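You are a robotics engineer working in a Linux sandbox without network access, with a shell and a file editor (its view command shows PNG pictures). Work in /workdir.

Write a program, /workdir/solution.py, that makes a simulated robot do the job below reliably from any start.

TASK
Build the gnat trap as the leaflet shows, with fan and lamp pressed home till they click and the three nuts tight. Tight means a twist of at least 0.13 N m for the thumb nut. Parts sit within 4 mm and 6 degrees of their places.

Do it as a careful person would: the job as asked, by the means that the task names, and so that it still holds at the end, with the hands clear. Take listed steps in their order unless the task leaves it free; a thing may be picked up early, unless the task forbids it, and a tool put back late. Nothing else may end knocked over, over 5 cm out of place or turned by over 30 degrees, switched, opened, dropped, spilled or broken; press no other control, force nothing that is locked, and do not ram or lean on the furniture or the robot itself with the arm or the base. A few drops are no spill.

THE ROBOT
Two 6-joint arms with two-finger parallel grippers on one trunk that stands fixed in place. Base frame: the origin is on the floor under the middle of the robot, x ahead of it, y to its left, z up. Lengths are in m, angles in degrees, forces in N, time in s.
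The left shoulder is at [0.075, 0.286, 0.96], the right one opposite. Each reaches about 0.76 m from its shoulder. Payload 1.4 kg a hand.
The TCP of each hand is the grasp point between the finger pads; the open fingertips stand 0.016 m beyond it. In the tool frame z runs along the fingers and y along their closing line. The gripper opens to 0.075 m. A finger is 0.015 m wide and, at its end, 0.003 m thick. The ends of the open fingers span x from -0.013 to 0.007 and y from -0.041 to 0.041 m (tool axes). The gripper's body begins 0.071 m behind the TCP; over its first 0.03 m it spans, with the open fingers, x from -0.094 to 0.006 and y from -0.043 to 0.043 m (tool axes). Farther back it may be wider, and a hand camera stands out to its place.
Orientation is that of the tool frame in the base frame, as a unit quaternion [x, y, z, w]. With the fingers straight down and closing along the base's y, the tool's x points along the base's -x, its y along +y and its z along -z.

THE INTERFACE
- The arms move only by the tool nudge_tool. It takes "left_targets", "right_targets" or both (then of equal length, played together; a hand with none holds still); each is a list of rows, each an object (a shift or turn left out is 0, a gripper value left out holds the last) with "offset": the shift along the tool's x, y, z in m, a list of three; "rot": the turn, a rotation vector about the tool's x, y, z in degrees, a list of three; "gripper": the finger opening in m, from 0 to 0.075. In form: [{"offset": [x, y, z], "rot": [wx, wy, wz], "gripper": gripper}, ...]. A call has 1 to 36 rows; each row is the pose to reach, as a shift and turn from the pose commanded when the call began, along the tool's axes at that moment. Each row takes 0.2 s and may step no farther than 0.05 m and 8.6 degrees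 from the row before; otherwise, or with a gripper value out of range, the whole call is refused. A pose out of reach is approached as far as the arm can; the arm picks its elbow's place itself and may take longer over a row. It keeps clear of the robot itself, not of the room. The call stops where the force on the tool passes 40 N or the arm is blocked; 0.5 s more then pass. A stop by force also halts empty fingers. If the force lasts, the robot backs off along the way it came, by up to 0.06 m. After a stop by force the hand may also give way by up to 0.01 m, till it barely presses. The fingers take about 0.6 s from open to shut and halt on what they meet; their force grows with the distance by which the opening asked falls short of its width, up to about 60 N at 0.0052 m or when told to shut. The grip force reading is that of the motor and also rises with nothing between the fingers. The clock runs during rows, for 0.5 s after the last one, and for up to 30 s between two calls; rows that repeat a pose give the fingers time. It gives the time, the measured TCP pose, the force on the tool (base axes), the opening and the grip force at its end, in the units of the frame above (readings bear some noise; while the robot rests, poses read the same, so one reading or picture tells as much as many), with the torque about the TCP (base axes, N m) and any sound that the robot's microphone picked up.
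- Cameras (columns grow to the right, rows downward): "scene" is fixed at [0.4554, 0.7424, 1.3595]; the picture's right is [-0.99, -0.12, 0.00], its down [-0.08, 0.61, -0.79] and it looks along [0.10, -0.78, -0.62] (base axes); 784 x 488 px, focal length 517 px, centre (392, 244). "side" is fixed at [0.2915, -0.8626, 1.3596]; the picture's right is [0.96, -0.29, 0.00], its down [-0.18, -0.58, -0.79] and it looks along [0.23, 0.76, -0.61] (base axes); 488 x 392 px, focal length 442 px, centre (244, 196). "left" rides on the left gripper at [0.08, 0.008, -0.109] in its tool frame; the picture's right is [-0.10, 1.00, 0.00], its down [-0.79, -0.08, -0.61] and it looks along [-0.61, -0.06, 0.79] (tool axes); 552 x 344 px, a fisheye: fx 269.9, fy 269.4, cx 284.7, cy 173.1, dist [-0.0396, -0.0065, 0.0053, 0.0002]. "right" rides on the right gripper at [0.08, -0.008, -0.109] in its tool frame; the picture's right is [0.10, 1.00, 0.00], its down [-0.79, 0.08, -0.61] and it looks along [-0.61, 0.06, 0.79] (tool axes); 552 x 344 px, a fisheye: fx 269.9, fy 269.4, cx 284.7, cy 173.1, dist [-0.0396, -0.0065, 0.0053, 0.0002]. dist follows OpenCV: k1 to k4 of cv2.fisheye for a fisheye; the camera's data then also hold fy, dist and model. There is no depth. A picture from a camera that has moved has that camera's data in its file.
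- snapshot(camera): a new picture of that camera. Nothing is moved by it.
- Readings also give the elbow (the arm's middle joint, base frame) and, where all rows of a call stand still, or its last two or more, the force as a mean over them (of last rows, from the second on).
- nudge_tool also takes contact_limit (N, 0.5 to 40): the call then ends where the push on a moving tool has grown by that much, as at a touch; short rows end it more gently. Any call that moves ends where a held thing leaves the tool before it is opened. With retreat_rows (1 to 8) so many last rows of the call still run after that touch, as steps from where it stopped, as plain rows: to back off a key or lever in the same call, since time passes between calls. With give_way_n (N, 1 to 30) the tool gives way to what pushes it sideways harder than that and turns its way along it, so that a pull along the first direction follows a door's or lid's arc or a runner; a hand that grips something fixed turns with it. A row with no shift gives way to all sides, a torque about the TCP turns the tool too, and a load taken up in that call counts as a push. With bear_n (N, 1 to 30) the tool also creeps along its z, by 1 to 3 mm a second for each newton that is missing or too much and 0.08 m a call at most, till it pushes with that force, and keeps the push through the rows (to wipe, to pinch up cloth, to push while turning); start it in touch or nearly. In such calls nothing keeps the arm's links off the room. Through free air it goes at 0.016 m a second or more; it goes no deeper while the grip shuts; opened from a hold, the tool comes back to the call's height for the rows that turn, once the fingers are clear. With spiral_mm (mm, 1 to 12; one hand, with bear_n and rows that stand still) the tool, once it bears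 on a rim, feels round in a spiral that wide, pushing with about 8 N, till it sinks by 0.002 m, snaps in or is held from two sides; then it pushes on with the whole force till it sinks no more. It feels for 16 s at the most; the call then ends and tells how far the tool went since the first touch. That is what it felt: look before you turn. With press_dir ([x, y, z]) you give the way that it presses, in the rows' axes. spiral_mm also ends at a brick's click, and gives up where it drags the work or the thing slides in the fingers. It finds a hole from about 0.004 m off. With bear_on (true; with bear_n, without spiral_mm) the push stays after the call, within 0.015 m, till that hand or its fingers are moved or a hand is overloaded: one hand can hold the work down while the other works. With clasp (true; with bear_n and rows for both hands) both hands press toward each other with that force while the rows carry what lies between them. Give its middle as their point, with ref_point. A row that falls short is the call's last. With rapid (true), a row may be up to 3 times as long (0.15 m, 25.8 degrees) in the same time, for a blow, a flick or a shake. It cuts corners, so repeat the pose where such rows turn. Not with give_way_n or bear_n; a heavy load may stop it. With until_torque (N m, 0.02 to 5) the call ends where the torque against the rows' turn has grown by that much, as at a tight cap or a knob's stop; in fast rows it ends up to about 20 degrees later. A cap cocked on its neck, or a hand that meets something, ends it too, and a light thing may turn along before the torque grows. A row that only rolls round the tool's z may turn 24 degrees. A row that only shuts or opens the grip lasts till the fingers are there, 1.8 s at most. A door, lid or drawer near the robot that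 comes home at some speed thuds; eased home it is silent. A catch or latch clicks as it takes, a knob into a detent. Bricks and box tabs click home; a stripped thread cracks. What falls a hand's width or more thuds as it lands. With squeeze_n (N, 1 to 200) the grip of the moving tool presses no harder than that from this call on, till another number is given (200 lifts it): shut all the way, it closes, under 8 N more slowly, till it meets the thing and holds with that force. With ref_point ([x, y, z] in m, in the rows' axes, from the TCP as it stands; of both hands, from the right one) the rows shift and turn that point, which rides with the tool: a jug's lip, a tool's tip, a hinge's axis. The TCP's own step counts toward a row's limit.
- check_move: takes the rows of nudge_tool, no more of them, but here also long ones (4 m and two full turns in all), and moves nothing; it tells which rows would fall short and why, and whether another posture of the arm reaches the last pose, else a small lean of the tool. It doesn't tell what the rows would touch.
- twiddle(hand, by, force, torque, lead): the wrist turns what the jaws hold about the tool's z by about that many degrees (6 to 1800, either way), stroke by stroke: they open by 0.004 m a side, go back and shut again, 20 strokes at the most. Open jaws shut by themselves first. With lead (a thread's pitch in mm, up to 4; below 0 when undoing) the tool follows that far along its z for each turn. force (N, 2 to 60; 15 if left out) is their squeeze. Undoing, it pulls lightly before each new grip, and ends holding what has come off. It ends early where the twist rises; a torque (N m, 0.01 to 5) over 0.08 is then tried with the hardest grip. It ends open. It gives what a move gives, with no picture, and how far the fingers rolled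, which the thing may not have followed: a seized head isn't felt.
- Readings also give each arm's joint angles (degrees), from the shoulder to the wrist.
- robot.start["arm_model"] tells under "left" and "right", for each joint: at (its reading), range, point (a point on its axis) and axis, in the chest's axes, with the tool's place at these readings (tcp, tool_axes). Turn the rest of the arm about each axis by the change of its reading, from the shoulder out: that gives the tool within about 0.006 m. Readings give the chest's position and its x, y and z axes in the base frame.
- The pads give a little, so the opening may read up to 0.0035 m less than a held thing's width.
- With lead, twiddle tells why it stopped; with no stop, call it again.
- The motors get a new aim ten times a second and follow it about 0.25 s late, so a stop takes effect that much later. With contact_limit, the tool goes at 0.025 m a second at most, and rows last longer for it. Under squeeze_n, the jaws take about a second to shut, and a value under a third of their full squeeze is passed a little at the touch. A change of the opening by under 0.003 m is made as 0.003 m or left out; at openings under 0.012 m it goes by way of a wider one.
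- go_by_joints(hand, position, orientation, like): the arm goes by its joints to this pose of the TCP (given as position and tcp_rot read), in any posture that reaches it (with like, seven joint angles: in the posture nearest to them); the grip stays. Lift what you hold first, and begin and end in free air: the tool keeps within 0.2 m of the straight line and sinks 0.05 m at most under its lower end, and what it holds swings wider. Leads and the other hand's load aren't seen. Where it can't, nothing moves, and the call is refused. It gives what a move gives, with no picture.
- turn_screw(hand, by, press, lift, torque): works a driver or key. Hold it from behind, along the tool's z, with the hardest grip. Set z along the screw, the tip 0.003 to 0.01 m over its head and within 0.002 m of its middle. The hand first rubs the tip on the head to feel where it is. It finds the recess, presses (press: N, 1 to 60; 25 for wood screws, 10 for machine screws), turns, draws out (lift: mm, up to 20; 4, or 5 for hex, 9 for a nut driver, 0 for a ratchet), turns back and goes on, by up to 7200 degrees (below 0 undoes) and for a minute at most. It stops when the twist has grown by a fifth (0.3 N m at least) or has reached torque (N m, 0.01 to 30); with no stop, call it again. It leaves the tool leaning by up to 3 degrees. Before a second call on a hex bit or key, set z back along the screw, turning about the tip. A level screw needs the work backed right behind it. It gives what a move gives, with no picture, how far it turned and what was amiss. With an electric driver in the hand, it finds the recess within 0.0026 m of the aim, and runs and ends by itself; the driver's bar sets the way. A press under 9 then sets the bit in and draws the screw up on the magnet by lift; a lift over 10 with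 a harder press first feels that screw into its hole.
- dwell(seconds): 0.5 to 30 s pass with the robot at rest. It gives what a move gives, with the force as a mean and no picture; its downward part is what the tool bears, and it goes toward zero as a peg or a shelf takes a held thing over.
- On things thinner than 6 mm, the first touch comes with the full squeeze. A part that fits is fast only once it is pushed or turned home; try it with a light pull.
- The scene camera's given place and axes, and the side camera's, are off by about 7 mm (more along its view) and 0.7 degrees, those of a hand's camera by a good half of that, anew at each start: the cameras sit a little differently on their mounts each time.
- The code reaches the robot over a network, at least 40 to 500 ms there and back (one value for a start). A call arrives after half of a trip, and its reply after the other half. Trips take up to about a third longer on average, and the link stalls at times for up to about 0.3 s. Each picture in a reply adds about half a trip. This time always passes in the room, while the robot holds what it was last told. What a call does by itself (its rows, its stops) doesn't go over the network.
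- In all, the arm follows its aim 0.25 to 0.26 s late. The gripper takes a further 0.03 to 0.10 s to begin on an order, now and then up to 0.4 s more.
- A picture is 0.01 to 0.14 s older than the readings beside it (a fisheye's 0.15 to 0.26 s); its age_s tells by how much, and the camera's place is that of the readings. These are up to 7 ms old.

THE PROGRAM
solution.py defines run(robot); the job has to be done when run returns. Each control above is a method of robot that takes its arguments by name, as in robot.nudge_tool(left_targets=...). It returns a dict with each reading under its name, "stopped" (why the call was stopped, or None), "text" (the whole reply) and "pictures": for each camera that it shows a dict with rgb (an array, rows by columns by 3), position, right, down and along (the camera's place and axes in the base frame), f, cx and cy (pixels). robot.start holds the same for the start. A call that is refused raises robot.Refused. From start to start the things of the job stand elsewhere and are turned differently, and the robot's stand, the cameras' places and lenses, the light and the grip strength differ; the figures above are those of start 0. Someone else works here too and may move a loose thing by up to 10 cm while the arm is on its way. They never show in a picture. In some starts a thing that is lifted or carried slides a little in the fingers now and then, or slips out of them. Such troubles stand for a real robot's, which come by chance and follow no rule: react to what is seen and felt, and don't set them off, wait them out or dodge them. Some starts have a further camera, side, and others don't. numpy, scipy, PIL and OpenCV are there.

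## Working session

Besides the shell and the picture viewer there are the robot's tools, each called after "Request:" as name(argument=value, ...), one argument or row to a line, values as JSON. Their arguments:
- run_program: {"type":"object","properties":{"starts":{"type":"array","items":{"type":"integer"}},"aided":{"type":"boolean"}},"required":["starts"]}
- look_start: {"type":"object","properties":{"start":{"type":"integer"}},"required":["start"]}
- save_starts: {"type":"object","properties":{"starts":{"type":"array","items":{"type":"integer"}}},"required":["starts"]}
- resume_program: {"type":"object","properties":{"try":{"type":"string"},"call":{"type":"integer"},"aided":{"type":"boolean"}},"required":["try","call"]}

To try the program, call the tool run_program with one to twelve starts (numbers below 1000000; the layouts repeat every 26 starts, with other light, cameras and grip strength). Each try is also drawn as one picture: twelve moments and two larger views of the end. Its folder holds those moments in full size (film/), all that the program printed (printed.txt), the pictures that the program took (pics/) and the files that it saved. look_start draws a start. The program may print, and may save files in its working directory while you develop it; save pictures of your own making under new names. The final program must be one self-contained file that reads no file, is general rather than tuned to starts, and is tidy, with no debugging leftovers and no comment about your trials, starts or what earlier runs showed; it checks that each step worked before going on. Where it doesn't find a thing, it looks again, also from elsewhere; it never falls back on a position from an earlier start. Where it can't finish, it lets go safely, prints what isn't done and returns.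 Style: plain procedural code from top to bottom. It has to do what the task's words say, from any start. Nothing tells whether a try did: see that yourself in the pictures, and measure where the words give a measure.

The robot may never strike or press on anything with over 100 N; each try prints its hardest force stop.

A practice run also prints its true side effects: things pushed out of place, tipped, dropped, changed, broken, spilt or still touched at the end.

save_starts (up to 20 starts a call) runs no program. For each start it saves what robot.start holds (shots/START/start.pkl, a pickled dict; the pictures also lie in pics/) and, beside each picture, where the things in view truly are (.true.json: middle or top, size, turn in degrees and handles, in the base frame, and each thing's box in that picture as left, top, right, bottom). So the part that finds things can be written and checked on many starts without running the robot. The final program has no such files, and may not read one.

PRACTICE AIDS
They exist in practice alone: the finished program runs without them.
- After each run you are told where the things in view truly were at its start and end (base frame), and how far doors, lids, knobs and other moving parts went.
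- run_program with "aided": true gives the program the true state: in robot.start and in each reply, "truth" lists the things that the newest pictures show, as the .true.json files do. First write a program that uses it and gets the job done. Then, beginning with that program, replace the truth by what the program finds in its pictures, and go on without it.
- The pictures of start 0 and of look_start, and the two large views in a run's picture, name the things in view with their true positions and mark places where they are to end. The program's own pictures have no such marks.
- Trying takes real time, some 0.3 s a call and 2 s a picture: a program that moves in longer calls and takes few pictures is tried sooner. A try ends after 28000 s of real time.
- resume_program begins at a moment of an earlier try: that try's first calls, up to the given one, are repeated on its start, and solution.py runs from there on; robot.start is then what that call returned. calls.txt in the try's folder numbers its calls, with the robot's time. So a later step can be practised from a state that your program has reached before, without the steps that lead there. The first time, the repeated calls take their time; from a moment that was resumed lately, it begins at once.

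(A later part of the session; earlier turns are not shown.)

View /workdir/tmp/a.png

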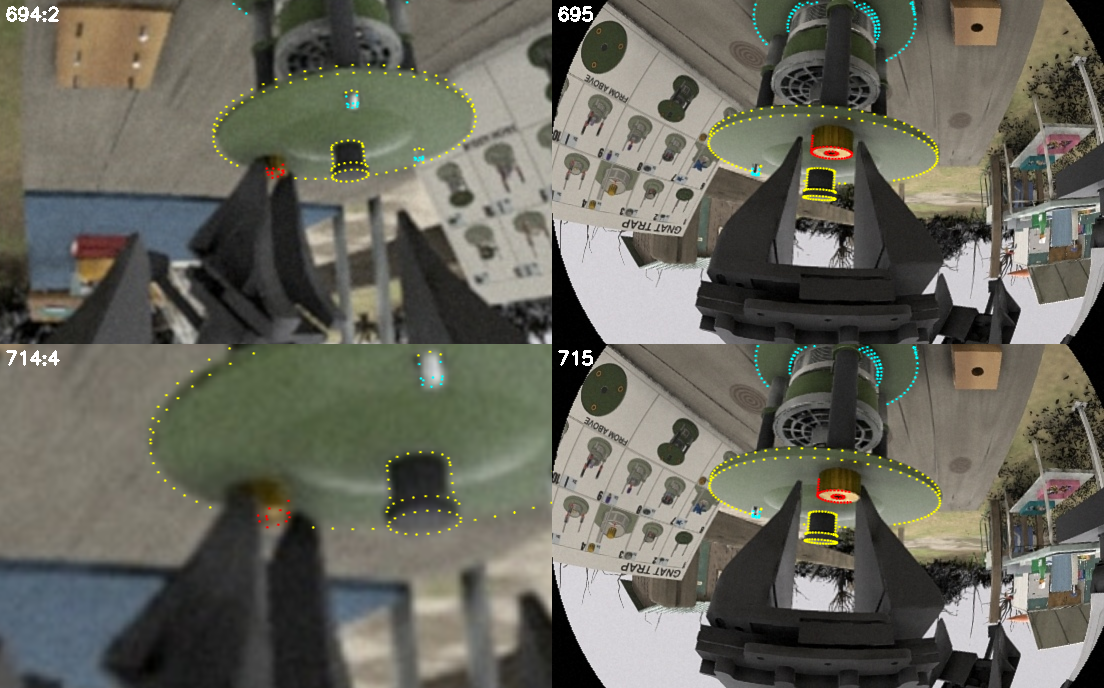

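```bash
cd /workdir; ls src tmp runs; wc -l src/*.py; cat src/a_arm.py src/b_cal.py src/c_shapes.py
```

```text
runs:
003_start7
004_start0
005_start12
006_start12
007_start12
008_start12
009_start0
009_start1
009_start10
009_start11
009_start2
009_start3
009_start4
009_start5
009_start6
009_start7
009_start8
009_start9
010_start10
010_start5
011_start0
011_start5
012_start5
013_start0
014_start0
015_start0
016_start0
017_start0
018_start0
019_start0
020_start0
021_start0

src:
a_arm.py
b_cal.py
c_shapes.py
d_see.py
e_find.py
f_know.py
g_plan.py
h_move.py
i_hold.py
j_task.py

tmp:
a.png
b.png
ba.py
ba2.py
boxfit.py
build.py
cal0.pkl
cal1.pkl
cal10.pkl
cal11.pkl
cal2.pkl
cal3.pkl
cal4.pkl
cal5.pkl
cal6.pkl
cal7.pkl
cal8.pkl
cal9.pkl
cams.pkl
dev.py
e.py
ed.py
fail.pkl
feas.py
found0.pkl
found1.pkl
found10.pkl
found11.pkl
found2.pkl
found3.pkl
found4.pkl
found5.pkl
found6.pkl
found7.pkl
found8.pkl
found9.pkl
g.pkl
g2.pkl
geo.py
geo1.py
geo2.py
geo3.py
hand.py
hooks.py
kfit.py
kin0.py
lg.sh
m.pkl
mask_left.png
mask_right.png
meas.py
mock.py
mock0.txt
mock10.txt
mock4.txt
mock5.txt
mockextra.py
mont.py
o1
o2
ortho.py
ov.py
pl.py
q.py
rect.py
s0
sheet.py
sheet0.png
sheet12.png
sheet18.png
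sheet24.png
sheet6.png
t.py
t2.py
t3.py
truth.py
x.py
x1.py
x2.py
x3.py
x4.py
zoom.py
  116 src/a_arm.py
  145 src/b_cal.py
  152 src/c_shapes.py
  108 src/d_see.py
  156 src/e_find.py
  109 src/f_know.py
  118 src/g_plan.py
  140 src/h_move.py
  119 src/i_hold.py
  101 src/j_task.py
 1264 total
"""Builds the gnat trap as its leaflet shows.

Lengths are in mm and angles in degrees. The world frame is the robot's base frame with z
counted from the table top; a pose is a 4 x 4 matrix.
"""
import itertools
import math

import cv2
import numpy as np
from numpy.linalg import inv, norm
from scipy.spatial import ConvexHull
from scipy.spatial.distance import cdist
from scipy.spatial.transform import Rotation

# ------------------------------------------------------------------------------- geometry

X, Y, Z = range(3)


def shift(*offset):
    pose = np.eye(4)
    pose[:3, 3] = np.hstack(offset)
    return pose


def spin(axis, angle):
    pose = np.eye(4)
    i, j = (axis + 1) % 3, (axis + 2) % 3
    pose[i, i] = pose[j, j] = math.cos(math.radians(angle))
    pose[j, i] = math.sin(math.radians(angle))
    pose[i, j] = -pose[j, i]
    return pose


def screw(step):
    """The pose for a shift and a rotation vector, given as six numbers."""
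    pose = shift(step[:3])
    pose[:3, :3] = cv2.Rodrigues(np.radians(step[3:]))[0]
    return pose


def unscrew(pose):
    return np.r_[pose[:3, 3], Rotation.from_matrix(pose[:3, :3]).as_rotvec(degrees=True)]


def apply(pose, points):
    return np.asarray(points) @ pose[:3, :3].T + pose[:3, 3]


def unit(vectors):
    return vectors / (norm(vectors, axis=-1, keepdims=True) + 1e-12)


def bearing(vector):
    return math.degrees(math.atan2(vector[1], vector[0]))


def pointing(heading, pitch, roll=0):
    """Tool axes with the fingers raised by pitch from straight down, toward the heading."""
    return spin(Z, heading) @ spin(Y, -pitch) @ spin(X, roll) @ spin(Y, 180)


def between(start, end, step=20, turn=5):
    """Poses along the straight way from start to end, without the start."""
    way = unscrew(inv(start) @ end)
    count = max(1, math.ceil(max(norm(way[:3]) / step, norm(way[3:]) / turn)))
    return [start @ screw(way * (i + 1) / count) for i in range(count)]


# ------------------------------------------------------------------------------- the arms

TABLE = 720
SIDE = {'left': 1, 'right': -1}
OTHER = {'left': 'right', 'right': 'left'}
SHOULDER = {hand: np.array([60, 300 * side, 960 - TABLE]) for hand, side in SIDE.items()}
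LINKS = np.array([[20, 0, 0], [0, 0, 264], [245, 0, 60], [0, 0, -74], [-44, 0, -166.3]])
LOWEST = np.array([-148, -88, 14, -88, 2, -118])
HIGHEST = np.array([173, 118, 175, 88, 178, 118])


def chain(hand, q, stretch=(0, 0, 0)):
    """Poses of the shoulder, elbow, wrist pitch joint, wrist centre and tool."""
    side = SIDE[hand]
    turns = [spin(Z, -side * q[0]), spin(Y, q[1]), spin(Y, q[2] - 90), spin(Y, q[3] - 90),
             spin(X, side * (q[4] - 90)) @ spin(Z, side * q[5])]
    poses = [shift(SHOULDER[hand])]
    for turn, link, more in zip(turns, LINKS, (0, *stretch, 0)):
        poses.append(poses[-1] @ turn @ shift(link * (1 + more)))
    return poses[1:-1] + [poses[-1] @ spin(Y, 180)]


def joints_for(hand, pose):
    """Joint angles for a tool pose; the elbow's is negative where the pose is too far."""
    side = SIDE[hand]
    wrist = apply(pose, LINKS[4]) - SHOULDER[hand]
    swing = bearing(wrist)
    axes = spin(Z, -swing) @ pose @ spin(Y, 180)
    tilt = math.atan2(axes[0, 2], axes[2, 2])
    out = math.hypot(*wrist[:2]) - 20 + 74 * math.sin(tilt)
    up = wrist[2] + 74 * math.cos(tilt)
    span, upper, fore = math.hypot(out, up), 264, math.hypot(245, 60)
    bend = math.acos(max(-1, min(1, (span ** 2 - upper ** 2 - fore ** 2) / (2 * upper * fore))))
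    lean = math.atan2(out, up) - math.atan2(fore * math.sin(bend), upper + fore * math.cos(bend))
    elbow = bend + math.atan2(60, 245) - max(0, span - upper - fore) / 100
    return np.degrees([-side * math.radians(swing), lean, elbow, tilt + math.pi - lean - elbow,
                       math.pi / 2 - side * math.asin(max(-1, min(1, axes[1, 2]))),
                       side * math.atan2(axes[1, 0], axes[1, 1])])


def slack(q):
    """Degrees left to the nearest joint limit; 2.5 mm left to the full stretch count as one."""
    bend = math.radians(q[2] - LOWEST[2])
    return min(np.delete(q - LOWEST, 2).min(), (HIGHEST - q).min(), 26 * bend ** 2 if bend > 0 else 40 * bend)


# ------------------------------------------------------------------------------- true hand poses

# An arm's errors: joint offsets, joint flex under weight, the shoulder's pose, link lengths,
# the camera's mount, and the joints' play, which changes with every move.
OFFSET, FLEX, STAND, STRETCH = slice(0, 6), slice(6, 10), slice(10, 16), slice(16, 19)
MOUNT, PLAY, ERRORS = slice(19, 25), slice(25, 31), 31
ERROR_SPREAD = np.r_[[2] * 6, 0.1, 0.15, 0.4, 0.4, 5, 5, 8, 0.8, 0.8, 0.1, 0.002, 0.002, 0.002,
                     3, 3, 3, 0.5, 0.5, 0.5, [0.12] * 6]
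CAMERA = {hand: shift(79.7, 8 * side, -108.9) @ spin(Z, 5.6 * side) @ spin(Y, -37.72)
          @ spin(Z, 90) for hand, side in SIDE.items()}


def true_hand(hand, q, errors):
    """The tool's true pose at these joint readings."""
    *joints, tool = chain(hand, q)
    masses = [(1.4, (joints[0] + joints[1])[:3, 3] / 2), (1, (joints[1] + joints[2])[:3, 3] / 2),
              (0.5, joints[2][:3, 3]), (0.4, joints[3][:3, 3]), (0.7, apply(tool, [-35, 0, -110]))]
    axes = [joints[0][:3, Y]] * 3 + [joints[3][:3, X] * SIDE[hand]]
    q = q + errors[OFFSET] + errors[PLAY]
    for i, (joint, axis, first) in enumerate(zip(joints, axes, (0, 1, 3, 4))):
        lever = sum(mass * (place - joint[:3, 3]) for mass, place in masses[first:])
        q[i + 1] += errors[FLEX][i] * (lever[X] * axis[Y] - lever[Y] * axis[X]) / 100
    stand = shift(SHOULDER[hand]) @ screw(errors[STAND]) @ shift(-SHOULDER[hand])
    return stand @ chain(hand, q, errors[STRETCH])[-1]


def true_camera(hand, q, errors):
    return true_hand(hand, q, errors) @ CAMERA[hand] @ screw(errors[MOUNT])


def sensitivity(place, hand, q, errors):
    """How the hand or camera moves in the world for a unit of each error."""
    back = inv(place(hand, q, errors))
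    return np.array([unscrew(place(hand, q, errors + step) @ back)
                     for step in np.eye(ERRORS) * 1e-5]).T / 1e-5


def project(lens, points):
    """Pixels of points given in the camera's frame."""
    across = norm(points[..., :2], axis=-1, keepdims=True) + 1e-9
    angle = np.arctan2(across, points[..., 2:])
    angle = angle * np.polyval([*lens['dist'][::-1], 1], np.minimum(angle, 1.4) ** 2)
    return points[..., :2] / across * angle * [lens['f'], lens['fy']] + [lens['cx'], lens['cy']]


def rays(lens, pixels):
    flat = (pixels - [lens['cx'], lens['cy']]) / [lens['f'], lens['fy']]
    angle = bent = norm(flat, axis=-1, keepdims=True)
    for _ in range(6):
        angle = bent / np.polyval([*lens['dist'][::-1], 1], angle ** 2)
    return np.concatenate([unit(flat) * np.sin(angle), np.cos(angle)], -1)


def features(view, pixels):
    """Rays and looks of the features in a picture that is resampled at these pixels."""
    pixels = pixels.astype(np.float32)
    grey = cv2.remap(view['rgb'].mean(2), pixels, None, cv2.INTER_CUBIC)
    grey = cv2.GaussianBlur(grey, (0, 0), 0.7) - cv2.GaussianBlur(grey, (0, 0), 8)
    grey = 128 + 50 * grey / np.sqrt(cv2.GaussianBlur(grey ** 2, (0, 0), 8) + 4)
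    sift = cv2.SIFT_create(1500, contrastThreshold=0.005, enable_precise_upscale=True)
    points, looks = sift.detectAndCompute(grey.clip(0, 255).astype(np.uint8),
                                          cv2.remap(view['free'], pixels, None, cv2.INTER_NEAREST))
    spots = cv2.remap(pixels, np.float32([[point.pt for point in points]]), None, cv2.INTER_LINEAR)
    return rays(view, spots[0].astype(float)), np.sqrt(looks / looks.sum(1, keepdims=True))


def table_grid(step, height=0):
    along, across = np.arange(220, 860, step), np.arange(-750, 750, step)
    return np.dstack(np.broadcast_arrays(along[:, None], across, height))


def feature_matches(views):
    """For all matched features: the two views' numbers and the two rays."""
    matches = []
    for flatten in (False, True):
        found = []
        for i, view in enumerate(views):
            if flatten:
                table = apply(inv(view['pose']), table_grid(1.25))
                pixels = np.where(norm(table, axis=2, keepdims=True) < 520, project(view, table), -9)
            else:
                pixels = np.dstack(np.indices(view['free'].shape)[::-1])
            ray, looks = features(view, pixels)
            for j, (other_ray, other_looks) in enumerate(found):
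                unlike = 1 - looks @ other_looks.T
                best = unlike.argmin(1)
                first, second = np.partition(unlike, 1, axis=1)[:, :2].T
                good = (unlike.argmin(0)[best] == np.arange(len(best))) & (first < 0.6 * second)
                matches += [(i, j, a, b) for a, b in zip(ray[good], other_ray[best[good]])]
            found.append((ray, looks))
    return [np.array(column) for column in zip(*matches)]


def mismatch(eye_a, ray_a, eye_b, ray_b):
    """In pixels: by how much two rays miss each other, and how far they meet off the table."""
    normal_a, normal_b = np.cross(eye_a - eye_b, ray_a), np.cross(eye_a - eye_b, ray_b)
    miss = (normal_a * ray_b).sum(1) / np.sqrt((normal_a ** 2 + normal_b ** 2).sum(1))
    down_a, down_b = np.maximum(-ray_a[:, 2:], 0.05), np.maximum(-ray_b[:, 2:], 0.05)
    apart = eye_a + ray_a * eye_a[:, 2:] / down_a - eye_b - ray_b * eye_b[:, 2:] / down_b
    along = (apart * unit(np.cross(normal_a, [0, 0, 1]))).sum(1)
    off = along / np.hypot(eye_a[:, 2:] / down_a ** 2, eye_b[:, 2:] / down_b ** 2)[:, 0]
    return 270 * np.r_[miss, np.where(np.minimum(down_a, down_b)[:, 0] > 0.4, off, 1)]


def calibrate(views):
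    """Finds both arms' errors from features seen in several views, and each view's pose.

    Gives the errors, their covariance and the places of the features that agree.
    """
    first, second, ray_a, ray_b = feature_matches(views)
    spread = np.r_[ERROR_SPREAD, ERROR_SPREAD, np.tile(ERROR_SPREAD[PLAY], len(views))]
    slots = [np.r_[np.arange(PLAY.start) + ERRORS * (view['hand'] == 'right'),
                   np.arange(6) + 2 * ERRORS + 6 * i] for i, view in enumerate(views)]
    errors, rows = np.zeros(len(spread)), np.arange(2 * len(first))
    for turn, width in enumerate(np.r_[np.geomspace(25, 0.6, 18), [0.6] * 6]):
        if turn % 6 == 0:
            effect = np.zeros((len(views), 6, len(spread)))
            for view, slot, block in zip(views, slots, effect):
                block[:, slot] = sensitivity(true_camera, view['hand'], view['q'], errors[slot])
        for view, slot in zip(views, slots):
            view['pose'] = true_camera(view['hand'], view['q'], errors[slot])
        poses = np.array([view['pose'] for view in views])

        def seen(number, ray, step=np.zeros(6)):
            moved = (screw(step) @ poses)[number]
            return moved[:, :3, 3], np.einsum('nij,nj->ni', moved[:, :3, :3], ray)

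        a, b = seen(first, ray_a), seen(second, ray_b)
        miss = mismatch(*a, *b)
        slope = np.zeros((len(rows), len(views), 6))
        for k, step in enumerate(np.eye(6) * 1e-4):
            slope[rows, np.tile(first, 2), k] = mismatch(*seen(first, ray_a, step), *b) - miss
            slope[rows, np.tile(second, 2), k] = mismatch(*a, *seen(second, ray_b, step)) - miss
        weight = 1 / (1 + (miss / width) ** 2) ** 2
        weight[len(first):] *= weight[:len(first)] * 0.5
        slope = slope.reshape(len(rows), -1) / 1e-4
        weighted, flat = slope.T * weight / (0.3 + width ** 2), effect.reshape(-1, len(spread))
        covariance = inv(flat.T @ (weighted @ slope) @ flat + np.diag(spread ** -2.0))
        errors -= covariance @ (flat.T @ (weighted @ miss) + errors / spread ** 2)
    normal = np.cross(a[1], b[1])
    depth = (np.cross(b[0] - a[0], b[1]) * normal).sum(1) / (normal ** 2).sum(1)
    points = (a[0] + a[1] * depth[:, None])[(weight[:len(first)] > 0.2) & (norm(normal, axis=1) > 0.15)]
    return errors[:2 * ERRORS], covariance[:2 * ERRORS, :2 * ERRORS], points


# ------------------------------------------------------------------------------- shapes

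UP = np.array([0.0, 0, 1])
ROD_RING, ROD_TOP = 64, 175
WOOD, GREEN, GREY, BLACK, YELLOW, ORANGE, BLUE, VIOLET, GRASS, UNSEEN = range(10)


def steps(low, high, step):
    return np.linspace(low, high, max(2, math.ceil((high - low) / step) + 1))


def circle(radius, step):
    """Directions round the z axis that lie about a step apart at this radius."""
    angle = np.linspace(0, 2 * math.pi, max(6, int(2 * math.pi * radius / step)), endpoint=False)
    return np.c_[np.cos(angle), np.sin(angle), 0 * angle]


def lattice(xs, ys, zs):
    return np.stack(np.meshgrid(xs, ys, zs, indexing='ij'), -1).reshape(-1, 3).astype(float)


def shape(tubes=(), boxes=(), hulls=(), lines=(), fold=0):
    """A solid that stands on its origin and repeats after a turn by fold (0: any turn).

    A tube is (distance from the axis, inner radius, outer radius, bottom, top, colour, whether
    its edges show); off the axis there are three of it. A box is (xs, ys, zs, colour).
    """
    tubes = np.array([(*apply(spin(Z, angle), [ring, 0, 0])[:2], *rest) for ring, *rest in tubes
                      for angle in ((0, 120, 240) if ring else (0,))]).reshape(-1, 8)
    skin, hulls, lines = [np.zeros((0, 4))], list(hulls), list(lines)
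    for x, y, inner, outer, bottom, top, colour, _ in tubes:
        for radius in steps(inner, outer, 6):
            for z in steps(bottom, top, 4) if radius == outer or 0 < inner == radius else (bottom, top):
                skin.append(np.insert(circle(radius, 5) * radius + [x, y, z], 3, colour, axis=1))
    for *sides, colour in boxes:
        hulls.append(lattice(*sides))
        skin.append(np.insert(lattice(*[steps(*side, 6) for side in sides]), 3, colour, axis=1))
        lines += [(a, b) for a in hulls[-1] for b in hulls[-1] if (a == b).sum() == 2 and (a < b).any()]
    skin = np.vstack(skin)
    corners = np.vstack([skin[:, :3]] + hulls)
    return {'tubes': tubes, 'lines': np.array(lines, float), 'fold': fold,
            'skin': skin[:, :3], 'paint': skin[:, 3].astype(int),
            'corners': corners[ConvexHull(corners).vertices], 'bounds': (corners.min(0), corners.max(0)),
            'hulls': [np.unique(ConvexHull(hull).equations.round(6), axis=0) for hull in hulls]}


def path(*points):
    return list(zip(points, points[1:]))


BLADE = path((11, -4.5, 3), (29, -7.5, 1.5), (31.5, -5, 2.5), (31.5, 5, 7.5), (29, 7.5, 8.5), (11, 4.5, 7))
SHAPES = {
    'base': shape([(0, 0, 82, 0, 23, GREEN, 1), (0, 42.5, 45.6, 24, 30, GREEN, 1),
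                   (ROD_RING, 0, 3, 24, ROD_TOP, UNSEEN, 1)], fold=120),
    'roof': shape([(0, 0, 88, 0, 5, GREEN, 1), (0, 0, 38, 5, 10, GREEN, 0),
                   (0, 0, 10.5, 12, 28, BLACK, 1), (0, 0, 12, 28, 33, BLACK, 1),
                   (ROD_RING, 0, 3.6, 0, 5, UNSEEN, 1)], fold=120),
    'duct': shape([(0, 38, 41, 0, 34, GREEN, 1), (0, 0, 11.6, 0, 11, UNSEEN, 1),
                   (0, 0, 1.5, 11, 20, UNSEEN, 0), (ROD_RING, 3.6, 10, 0, 6, GREEN, 1),
                   (49, 0, 8, 0, 6, GREEN, 0)], fold=120),
    'rack': shape([], [((-52, 52), (-75, 75), (0, 10), ORANGE)], fold=180),
    'block': shape([(0, 0, 7, 0, 20, UNSEEN, 1)], [((-25, 25), (-30, 30), (0, 20), ORANGE)], fold=180),
    'leaflet': shape([], [((0, 40), (-235, 235), (0, 320), UNSEEN)]),
    'grid': shape([(0, 37.8, 46, 0, 9, GREY, 1), (0, 6.9, 13, 9, 24, GREY, 1),
                   (0, 13, 37.8, 7, 9, UNSEEN, 0)]),
    'cup': shape([(0, 38, 41, 0, 40, GREY, 1), (0, 13.2, 16.6, 4, 10.5, GREY, 1),
                  (0, 0, 38, 0, 4, GREY, 0)]),
    'rotor': shape([(0, 0, 8, 0, 20, BLUE, 1), (0, 8, 28, 4, 6, BLUE, 0), (0, 8, 32, 0, 10, UNSEEN, 0)],
                   lines=[apply(spin(Z, 72 * i), line) for i in range(5) for line in BLADE], fold=72),
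    'lamp': shape([(0, 0, 10, 21, 47, VIOLET, 1), (0, 0, 11, 13, 21, UNSEEN, 1),
                   (0, 0, 6, 0, 13, YELLOW, 1)]),
    'lure': shape([(0, 0, 12.5, 0, 24, YELLOW, 1)]),
    'nut': shape([(0, 3.3, 11, 0, 12, YELLOW, 1)]),
    'long': shape([(0, 3.4, 8, 0, 88, BLACK, 1)]),
    'short': shape([(0, 3.4, 8, 0, 44, GREY, 1)]),
}
SHAPES['rotor']['tubes'] = SHAPES['rotor']['tubes'][:1]

# A finger, from its pad outward; its sections are (far edge, thickness, z).
SECTIONS = [(-4, 2.6, 16), (-21, 5.1, 0), (-35, 7.7, -14), (-55, 16, -32), (-92, 22, -46), (-92, 24, -70)]
FINGER = shape(hulls=[np.vstack([lattice((x, 6.5), (0, y), [z]) for x, y, z in SECTIONS[i:j]])
                      for i, j in ((0, 2), (1, 3), (2, 4), (3, 6))],
               lines=path((6, 2.9, 12), (6, 5.1, 0), (6, 7.7, -14), (6, 21, -45))
               + path((-6, 0.6, 14), (-21, 0.9, 0), (-40, 2.4, -20)))
PALM = shape(hulls=[lattice((-94, 7), (-43, 43), (-86, -59)),
                    np.vstack([circle(31, 24) * 31 + [-44, 0, z] for z in (-80, -197)]),
                    lattice((-15, 20), (-8, 8), (-126, -114))])
STALK = shape(hulls=[lattice((20, 80), (-12, 12), (-126, -114)), lattice((72, 104), (-22, 22), (-136, -104))])


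def hand_bodies(pose, gap):
    finger = shift(0, gap / 2, 0)
    return [(FINGER, pose @ finger), (FINGER, pose @ np.diag([1, -1, 1, 1]) @ finger),
            (PALM, pose), (STALK, pose)]


def distance(solid, points):
    """How far each point lies outside the solid, at least."""
    tubes = solid['tubes']
    radial = norm(points[:, None, :2] - tubes[:, :2], axis=2)
    across = np.maximum(radial - tubes[:, 3], np.where(tubes[:, 2] > 0, tubes[:, 2] - radial, -99))
    along = np.maximum(tubes[:, 4] - points[:, 2:], points[:, 2:] - tubes[:, 5])
    faces = [(planes[:, :3] @ points.T + planes[:, 3:]).max(0) for planes in solid['hulls']]
    return np.vstack([np.maximum(across, along).T] + faces).min(0)


def blocked(solid, points, eye, margin):
    """Whether the solid, grown by the margin, lies between each point and the eye."""
    way = eye - points + 1e-9
    x, y, inner, outer, bottom, top = solid['tubes'].T[:6, :, None]
    ends = (np.array([bottom - margin, top + margin]) - points[:, Z]) / way[:, Z]
    enter, leave = ends.min(0).clip(0, 1), ends.max(0).clip(0, 1)
    x, y = points[:, X] - x, points[:, Y] - y
    nearest = -(x * way[:, X] + y * way[:, Y]) / (way[:, :2] ** 2).sum(1)
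    radial = [np.hypot(x + at * way[:, X], y + at * way[:, Y])
              for at in (enter, leave, nearest.clip(enter, leave))]
    hit = ((enter < leave) & (radial[2] < outer + margin)
           & (np.maximum(*radial[:2]) > inner - margin)).any(0)
    for planes in solid['hulls']:
        rate = planes[:, :3] @ way.T + 1e-12
        at = (margin - planes[:, 3:] - planes[:, :3] @ points.T) / rate
        hit |= np.where(rate < 0, at, 0).max(0).clip(0) < np.where(rate > 0, at, 1).min(0).clip(max=1)
    return hit


def hidden(bodies, points, eye, margin):
    hit = np.zeros(len(points), bool)
    for solid, pose in bodies:
        hit |= blocked(solid, apply(inv(pose), points), apply(inv(pose), eye), margin)
    return hit


def outline(solid, eye):
    """Points on the edges that show from the eye, with their tangents and outward directions."""
    edges = []
    for x, y, inner, outer, bottom, top, *_ in solid['tubes'][solid['tubes'][:, 7] > 0]:
        step = norm(eye - [x, y, (bottom + top) / 2]) / 90
        for radius, sign in ((outer, 1), (inner, -1))[:1 + (inner > 0)]:
            radial = circle(radius, max(step, math.sqrt(step * radius / 5)))
            edges += [(radial * radius + [x, y, z], np.cross(UP, radial), sign * radial + up * UP)
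                      for z, up in ((bottom, -1), (top, 1))]
        away = norm(eye[:2] - [x, y])
        for side in (-1, 1) if away > outer and top - bottom > 7 else ():
            radial = spin(Z, bearing(eye[:2] - [x, y]) + side * math.degrees(math.acos(outer / away)))[:3, X]
            heights = steps(bottom + 1.5, top - 1.5, step ** 2 * 90 / away)
            edges.append((radial * outer + [x, y, 0] + np.outer(heights, UP), UP, radial))
    for a, b in solid['lines']:
        count = math.ceil(norm(b - a) / norm(eye - a) * 70)
        edges.append((a + np.outer(np.arange(count) + 0.5, b - a) / count, unit(b - a), 0))
    return [np.vstack(column) for column in zip(*[np.broadcast_arrays(*edge) for edge in edges])]
```

```bash
cd /workdir; cat src/d_see.py src/e_find.py src/f_know.py
```

```text
# ------------------------------------------------------------------------------- fitting shapes to pictures

RANDOM = np.random.default_rng(0)


def sample(image, pixels, method=cv2.INTER_LINEAR, outside=0):
    """The image's values at pixels of any array shape."""
    flat = pixels.reshape(-1, 2).astype(np.float32)
    padded = np.pad(flat, ((0, 1024 - len(flat) % 1024), (0, 0))).reshape(-1, 1024, 2)
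    values = cv2.remap(image, padded, None, method, borderValue=outside)
    return values.reshape(-1, *image.shape[2:])[:len(flat)].reshape(pixels.shape[:-1] + image.shape[2:])


def prepare(view, margin):
    """Adds to a picture its colour gradients and the mask of what its own hand leaves free."""
    height, width = view['rgb'].shape[:2]
    ray = rays(view, np.dstack(np.meshgrid(np.arange(1, width, 3), np.arange(1, height, 3))))
    covered = hidden(view['own'], apply(view['pose'], ray.reshape(-1, 3) * 400), view['pose'][:3, 3], margin)
    free = ~covered.reshape(ray.shape[:2]) & (ray[..., Z] > 0.53)
    view['free'] = np.pad(free.repeat(3, 0).repeat(3, 1)[2:height - 2, 2:width - 2], 2).astype(np.uint8)
    smooth = cv2.GaussianBlur(np.sqrt(view['rgb'] + np.float32(20)), (0, 0), 0.6)
    view['slopes'] = [cv2.Scharr(smooth, -1, dx, 1 - dx, scale=1 / 32) for dx in (1, 0)]


def contrast(view, pixels, normals):
    """How strongly the picture changes along the normals, and not across them."""
    gx, gy = [sample(slope, pixels, cv2.INTER_CUBIC) for slope in view['slopes']]
    nx, ny = normals[..., :1], normals[..., 1:]
    return norm(gx * nx + gy * ny, axis=-1) - 0.5 * norm(gy * nx - gx * ny, axis=-1)


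def in_picture(view, points):
    seen = apply(inv(view['pose']), points)
    pixels = project(view, seen)
    return pixels, (sample(view['free'], pixels, cv2.INTER_NEAREST) > 0) & (seen[..., Z] > 0)


def visible_edges(view, solid, pose, others):
    """The solid's edge points that the view shows, as pixels with their normals, with how far
    they move for a small move of the solid, and how far for a swelling of it."""
    eye = view['pose'][:3, 3]
    points, tangents, outward = outline(solid, apply(inv(pose), eye))
    placed = apply(pose, points)
    shown = in_picture(view, placed)[1] & ~blocked(solid, points, apply(inv(pose), eye), -0.1)
    shown[shown] = ~hidden(others, placed[shown], eye, 0.8)
    points, tangents, outward = points[shown], tangents[shown], outward[shown]
    to_camera = inv(view['pose']) @ pose
    pixels = project(view, apply(to_camera, points))
    rate = np.stack([project(view, apply(to_camera, points + step)) - pixels
                     for step in np.eye(3) * 0.01], -1) / 0.01
    normals = unit(np.einsum('nij,nj->ni', rate, tangents))[:, ::-1] * [-1, 1]
    motion = np.concatenate([rate, np.radians(np.cross(points[:, None], rate))], -1)
    swell = np.einsum('ni,nij,nj->n', normals, rate, outward) / norm(rate[:, 0], axis=1)
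    return pixels, normals, motion, swell


def fit(solid, pose, spread, views, others):
    """Fits a solid to the edges in the views, given the covariance of its pose about its own axes.

    Gives the information matrix and vector of the measured move, the share of edge points that
    found an edge, and their number.
    """
    def edges(move):
        return [(view, *visible_edges(view, solid, pose @ screw(move), others)) for view in views]

    move, seen = np.zeros(6), edges(np.zeros(6))
    count = sum(len(pixels) for _, pixels, *_ in seen)
    if count < 10:
        return np.zeros((6, 6)), move, 0, 0
    values, vectors = np.linalg.eigh(spread)
    root, best = vectors * np.sqrt(values.clip(0)), np.zeros(6)
    doubt = max(np.abs(motion @ root).max(initial=0) for *_, motion, _ in seen)
    for width in [width for width in (1.3, 0.5, 0.2) if width * doubt > 0.7]:
        trials = np.vstack([best, best + width * RANDOM.normal(size=(500, 6))])
        scores, every = [], slice(None, None, math.ceil(count / 130))
        for view, pixels, normals, motion, _ in seen:
            moved = pixels[every] + np.tensordot(trials @ root.T, motion[every], (1, 2))
            scores.append(np.tanh(contrast(view, moved, normals[every]).clip(0) / 0.35))
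        best = trials[np.argmax(min(count, 60) * np.hstack(scores).mean(1) - 0.4 * (trials ** 2).sum(1))]
        move = root @ best
    offsets = np.arange(-2.5, 2.6, 0.25)
    for width in (1.5, 1, 0.7):
        rows, misses, strengths = [], [], []
        for view, pixels, normals, motion, swell in edges(move) if move.any() else seen:
            profile = contrast(view, pixels[:, None] + offsets[:, None] * normals[:, None], normals[:, None])
            left, middle, right = profile[:, :-2], profile[:, 1:-1], profile[:, 2:]
            peaks = np.tanh(middle / 0.35) * ((middle > left) & (middle >= right) & (middle > 0.05))
            peak = np.arange(len(pixels)), (peaks / (1 + (offsets[1:-1] / width) ** 2)).argmax(1)
            vertex = (left - right) / np.minimum(left + right - 2 * middle, -1e-9) / 2
            misses.append(offsets[1:-1][peak[1]] + 0.25 * vertex[peak].clip(-1, 1))
            rows.append(np.c_[np.einsum('ni,nij->nj', normals, motion), swell])
            strengths.append(peaks[peak])
        rows, misses, strengths = np.vstack(rows), np.hstack(misses), np.hstack(strengths)
        left_over = misses
        for _ in range(3):
            weights = strengths / (1 + (left_over / width) ** 2) ** 2
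            weighted = rows.T * weights / (0.45 ** 2 * max(1, weights.sum() / 25 / len(views)))
            matrix, vector = weighted @ rows, weighted @ (misses + rows[:, :6] @ move)
            swelling = matrix[6] / (matrix[6, 6] + 0.4 ** -2)
            matrix, vector = matrix - np.outer(swelling, matrix[6]), vector - swelling * vector[6]
            better = spread @ np.linalg.solve(np.eye(6) + matrix[:6, :6] @ spread, vector[:6])
            swollen = (vector[6] - matrix[6, :6] @ better) * 0.4 ** 2
            left_over = misses - rows @ np.r_[better - move, swollen]
        move = better
    support = np.sum((strengths > 0.3) & (np.abs(left_over) < 0.9)) / max(1, len(misses))
    return matrix[:6, :6], vector[:6], support, len(misses)


# ------------------------------------------------------------------------------- finding things

# Each colour's tone beside that of the table: log red/green, log blue/yellow, log brightness.
TONES = np.array([(0, 0, -0.1), (-0.16, -0.12, -0.5), (-0.04, 0.1, 0.1), (-0.03, 0.08, -1.1),
                  (0.13, -0.75, 0), (0.2, -0.35, 0.1), (-0.4, 0.65, -0.1), (0.25, 0.6, 0),
                  (-0.08, -0.33, -0.3)])
LEVELS = np.array([1, 4, 8, 12, 16, 20, 24, 32, 40, 48, 64, 80, 96])
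CELL = 3
RACK = (52, 75)


def tones(view):
    red, green, blue = np.log(cv2.GaussianBlur(view['rgb'] + np.float32(8), (0, 0), 1)).transpose(2, 0, 1)
    return np.dstack([red - green, blue - (red + green) / 2, (red + green + blue) / 3])


def table_tone(views):
    found = []
    for view in views:
        pixels, shown = in_picture(view, lattice(steps(400, 700, 9), steps(-500, 500, 9), [0]))
        found.append(sample(tones(view), pixels[shown]))
    return np.median(np.vstack(found), 0)


def paint(view, table):
    """Names each pixel's colour, given the table's tone in this camera."""
    tone = tones(view) - table.astype(np.float32)
    wooden = (norm(tone[..., :2] * [2, 1], axis=2) < 0.03) & (view['free'] > 0)
    if wooden.sum() > 3000:
        tone[..., 2] -= np.median(tone[wooden, 2])
    unlike = [(((tone - colour) * np.float32([2, 1, 0.13])) ** 2).sum(2) for colour in TONES.astype(np.float32)]
    view['colours'] = np.argmin(unlike, 0).astype(np.uint8)


def colour_votes(views):
    """For each cell of the space over the table, the share of views that see each colour there."""
    votes = np.zeros((UNSEEN, len(LEVELS), *table_grid(CELL).shape[:2]), np.float32)
    for view in views:
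        for level, height in enumerate(LEVELS):
            cells = table_grid(CELL, height)
            near = np.nonzero(norm(cells - view['pose'][:3, 3], axis=2) < 560)
            pixels, shown = in_picture(view, cells[near])
            votes[(sample(view['colours'], pixels, cv2.INTER_NEAREST), level, *near)] += shown
    return votes / (votes.sum(0) + 0.2)


def postures(kind):
    """The ways in which the kind may rest on the table, each as a list of turned poses."""
    solid = SHAPES[kind]
    ways = [[spin(Z, angle) for angle in range(0, solid['fold'] if kind in ('duct', 'rack', 'block') else 1, 12)]]
    if kind in ('lamp', 'short', 'long', 'lure'):
        radius, _, length = solid['skin'].max(0)
        ways.append([spin(Z, angle) @ shift(-length / 2, 0, radius) @ spin(Y, 90)
                     for angle in range(0, 360 if kind == 'lamp' else 180, 15)])
    return ways


def colour_matches(kind, poses, votes, taken):
    """Poses in the free cells where the kind's colours fill its shape and end there, best first."""
    solid = SHAPES[kind]
    skin, colours = [solid[key][solid['paint'] != UNSEEN] for key in ('skin', 'paint')]
    padded = np.pad(votes, ((0, 0), (0, 0), (40, 40), (40, 40)))

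    def share(points, colours):
        probes = RANDOM.permutation(np.flatnonzero(points[:, Z] > 1))[:120]
        levels = np.abs(points[probes, 2:] - LEVELS).argmin(1)
        return sum(padded[colour, level, i:, j:][:len(taken), :taken.shape[1]] for colour, level, (i, j)
                   in zip(colours[probes], levels, np.rint(points[probes, :2] / CELL + 40).astype(int))) / len(probes)

    def score(pose):
        points = apply(pose, skin)
        edges = ConvexHull(points[:, :2]).equations
        depth = points[:, :2] @ edges[:, :2].T + edges[:, 2]
        halo, rim = points + edges[depth.argmax(1)] * [9, 9, 0], depth.max(1) > -2
        return share(points, colours) - share(halo[rim], colours[rim])

    scores = np.array([score(pose) for pose in poses])
    best = np.where(taken, 0, scores.max(0))
    peaks = np.argwhere((best == cv2.dilate(best, np.ones((13, 13)))) & (best > 0.05))
    return sorted([(best[i, j], shift(table_grid(CELL)[i, j]) @ poses[scores[:, i, j].argmax()])
                   for i, j in peaks], key=lambda match: -match[0])


def resting_spread(pose, slide, turn, rock=1):
    """The covariance, about its own axes, of a thing that may have slid and turned on the table."""
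    axes = np.kron(np.eye(2), pose[:3, :3])
    tilt = 0.05 if pose[Z, Z] > 0.9 else 1.5
    return axes.T @ np.diag([slide, slide, rock * (0.2 + tilt / 2), rock * tilt, rock * tilt, turn]) ** 2 @ axes


def settle(kind, pose, views, others):
    """Brings a rough pose onto the edges in the views; also gives the share that found an edge."""
    solid = SHAPES[kind]
    views = sorted([view for view in views if in_picture(view, apply(pose, solid['skin'][::7]))[1].mean() > 0.3],
                   key=lambda view: norm((view['pose'] - pose)[:3, 3]))[:6]

    def sharpness(turned):
        return np.mean(np.tanh(np.hstack([[0]] + [contrast(view, *visible_edges(view, solid, turned, others)[:2])
                                                  for view in views]).clip(0) / 0.35))

    for slide in (8, 2, 1):
        if slide == 2 and kind in ('base', 'roof', 'rotor'):
            pose = max((pose @ spin(Z, angle) for angle in range(0, solid['fold'], 3)), key=sharpness)
        spread = resting_spread(pose, slide, 1 + slide)
        matrix, vector, support, count = fit(solid, pose, spread, views, others)
        pose = pose @ screw(spread @ np.linalg.solve(np.eye(6) + matrix @ spread, vector))
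    return pose, support * count / (count + 10)


def search(kinds, views, known):
    """Finds things of these kinds beside the known ones, which are given as (kind, pose)."""
    votes, cells, found = colour_votes(views), table_grid(CELL), []
    for size in range(len(SIZES)):
        there = known + found
        bodies = [(SHAPES[kind], pose) for kind, pose in there]
        taken = np.uint8(np.hypot(cells[..., X] - 60, np.abs(cells[..., Y]) - 300) > 770)
        for kind, pose in there:
            if kind != 'rack':
                corners = (apply(pose, SHAPES[kind]['skin']) - cells[0, 0])[:, 1::-1] / CELL
                cv2.fillConvexPoly(taken, cv2.convexHull(np.int32(np.rint(corners))), 1)
        choices = []
        for kind in set(kinds) & set(SIZES[size]):
            for poses in postures(kind):
                for score, pose in colour_matches(kind, poses, votes, taken)[:2 * kinds.count(kind) + 3]:
                    off_rack = min([(np.abs(apply(inv(rack), pose[:3, 3])[:2]) - RACK).max()
                                    for other, rack in there if other == 'rack'], default=99)
                    for lift in [0] * int(off_rack > -9) + [10] * int(off_rack < 9):
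                        place, support = settle(kind, shift(0, 0, lift) @ pose, views, bodies)
                        choices.append((support + score / 3, kind, place, support, score))
        for score, kind, pose, *more in sorted(choices, key=lambda choice: -choice[0]):
            middle = apply(pose, SHAPES[kind]['skin'].mean(0))
            apart = all(norm(apply(place, SHAPES[other]['skin'].mean(0)) - middle) > 15 + 25 * (size < 2)
                        for other, place in found if other != 'rack')
            ok = score > 0.55 and apart and [other for other, _ in found].count(kind) < kinds.count(kind)
            if ok:
                found.append((kind, pose))
    return found


SIZES = [('base', 'roof', 'duct', 'rack'), ('block', 'grid', 'cup', 'rotor'), ('lamp', 'lure', 'nut', 'long', 'short')]
KINDS = [kind for size in SIZES for kind in size] + ['nut', 'long', 'short'] * 2


def leaflet_pose(points):
    """The pose of the leaning board on which most features above the far table lie."""
    points = points[(np.abs(points - [850, 0, 170]) < [200, 650, 150]).all(1)]
    triples = RANDOM.choice(points, (500, 3))
    normals = unit(np.cross(triples[:, 1] - triples[:, 0], triples[:, 2] - triples[:, 0]))
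    on = ((np.abs(np.einsum('tpi,ti->tp', points - triples[:, :1], normals)) < 3)
          & (np.abs(np.abs(normals[:, 2:]) - 0.5) < 0.2))
    best = on.sum(1).argmax()
    back = normals[best] * np.sign(normals[best, X])
    pose = spin(Z, bearing(back)) @ spin(Y, -math.degrees(math.asin(back[Z])))
    low, high = np.percentile(apply(inv(pose), points[on[best]]), (1, 99), axis=0)
    pose = pose @ shift((low + high) / 2)
    return pose @ shift(0, 0, -pose[Z, 3] / pose[Z, Z])
# ------------------------------------------------------------------------------- what is known

# A Kalman filter holds both arms' errors and each thing's pose. A thing is 'on' the table
# (None), a hand or the base, and its pose counts from there.
ARM = {'left': slice(0, ERRORS), 'right': slice(ERRORS, 2 * ERRORS)}
BELIEF = {'errors': np.zeros(2 * ERRORS), 'spread': np.diag(np.tile(ERROR_SPREAD, 2) ** 2)}
THINGS, JOINTS, NOW, TABLE_TONE = {}, {}, {}, {}
BACKLASH = np.array([0.08, 0, 0, 0, 0.04, 0])


def adjoint(pose):
    """Turns a small move about the pose's own axes into the same move about the world's."""
    matrix = np.kron(np.eye(2), pose[:3, :3])
    matrix[:3, 3:] = np.radians(np.cross(pose[:3, 3], pose[:3, :3].T).T)
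    return matrix


def place_of(name):
    if name is None:
        return np.eye(4)
    if name in SIDE:
        return true_hand(name, JOINTS[name], BELIEF['errors'][ARM[name]])
    return place_of(THINGS[name]['on']) @ THINGS[name]['pose']


def solid_of(name):
    return SHAPES[THINGS[name]['kind']]


def gap_of(hand):
    return NOW[hand + '_finger_gap'] * 1000


def drift(name, place=true_hand):
    """How a hand or thing moves in the world for a unit of each unknown of the filter."""
    rows = np.zeros((6, len(BELIEF['spread'])))
    if name in SIDE:
        rows[:, ARM[name]] = sensitivity(place, name, JOINTS[name], BELIEF['errors'][ARM[name]])
    elif name is not None:
        rows[:, THINGS[name]['slot']] = adjoint(place_of(name))
        rows += drift(THINGS[name]['on'])
    return rows


def note_joints(hand, q):
    """Takes a new reading of the joints; the farther they have moved, the less is known of their play."""
    q = np.clip(JOINTS[hand], q - BACKLASH, q + BACKLASH)
    slots = np.arange(2 * ERRORS)[ARM[hand]][PLAY]
    kept = math.exp(-(np.abs(q - JOINTS[hand]).max() + 0.2) / 12)
    BELIEF['errors'][slots] *= kept
    BELIEF['spread'][slots] *= kept
    BELIEF['spread'][:, slots] *= kept
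    BELIEF['spread'][slots, slots] += (1 - kept ** 2) * ERROR_SPREAD[PLAY] ** 2
    JOINTS[hand] = q


def put(name, pose, on, spread):
    """Forgets where a thing was, and takes it to be at this pose on its support."""
    if name not in THINGS:
        size = len(BELIEF['spread'])
        THINGS[name] = {'kind': name.split()[0], 'slot': slice(size, size + 6)}
        BELIEF['spread'] = np.pad(BELIEF['spread'], (0, 6))
    slot = THINGS[name]['slot']
    THINGS[name].update(pose=pose, on=on)
    BELIEF['spread'][slot] = BELIEF['spread'][:, slot] = 0
    BELIEF['spread'][slot, slot] = spread


def loosen(name, slide, turn):
    """Allows for a thing's having shifted and turned by about so much on its support."""
    slot, pose = THINGS[name]['slot'], THINGS[name]['pose']
    if THINGS[name]['on'] is None:
        BELIEF['spread'][slot, slot] += resting_spread(pose, slide, turn, 0)
    else:
        BELIEF['spread'][slot, slot] += np.diag(np.repeat([slide, turn], 3) ** 2.0)


def correct(rows, matrix, vector):
    """Takes in a measurement of what the rows give, as an information matrix and vector."""
    spread = BELIEF['spread']
    gain = spread @ rows.T @ inv(np.eye(len(rows)) + matrix @ rows @ spread @ rows.T)
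    step = gain @ vector
    spread -= gain @ matrix @ rows @ spread
    spread[:] = (spread + spread.T) / 2
    BELIEF['errors'] += step[:2 * ERRORS]
    for thing in THINGS.values():
        thing['pose'] = thing['pose'] @ screw(step[thing['slot']])


def measure(view, name):
    """Corrects the filter by a thing's edges in a view.

    Gives True or False for whether it is where it was thought to be, None if too little shows.
    """
    hand, pose, solid = view['hand'], place_of(name), solid_of(name)
    view['pose'] = true_camera(hand, JOINTS[hand], BELIEF['errors'][ARM[hand]])
    eye = view['pose'][:3, 3]
    others = [(solid_of(other), place_of(other)) for other in THINGS if other != name
              and norm(place_of(other)[:3, 3] - eye) < norm(pose[:3, 3] - eye) + 200]
    others += hand_bodies(place_of(OTHER[hand]), gap_of(OTHER[hand]))
    rows = inv(adjoint(pose)) @ (drift(name) - drift(hand, true_camera))
    rows[5] *= solid['fold'] > 0
    spread = rows @ BELIEF['spread'] @ rows.T
    matrix, vector, support, count = fit(solid, pose, spread, [view], others)
    if count < 14:
        return None
    if support > 0.5:
        correct(rows, matrix, vector)
    return bool(support > 0.5)
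```

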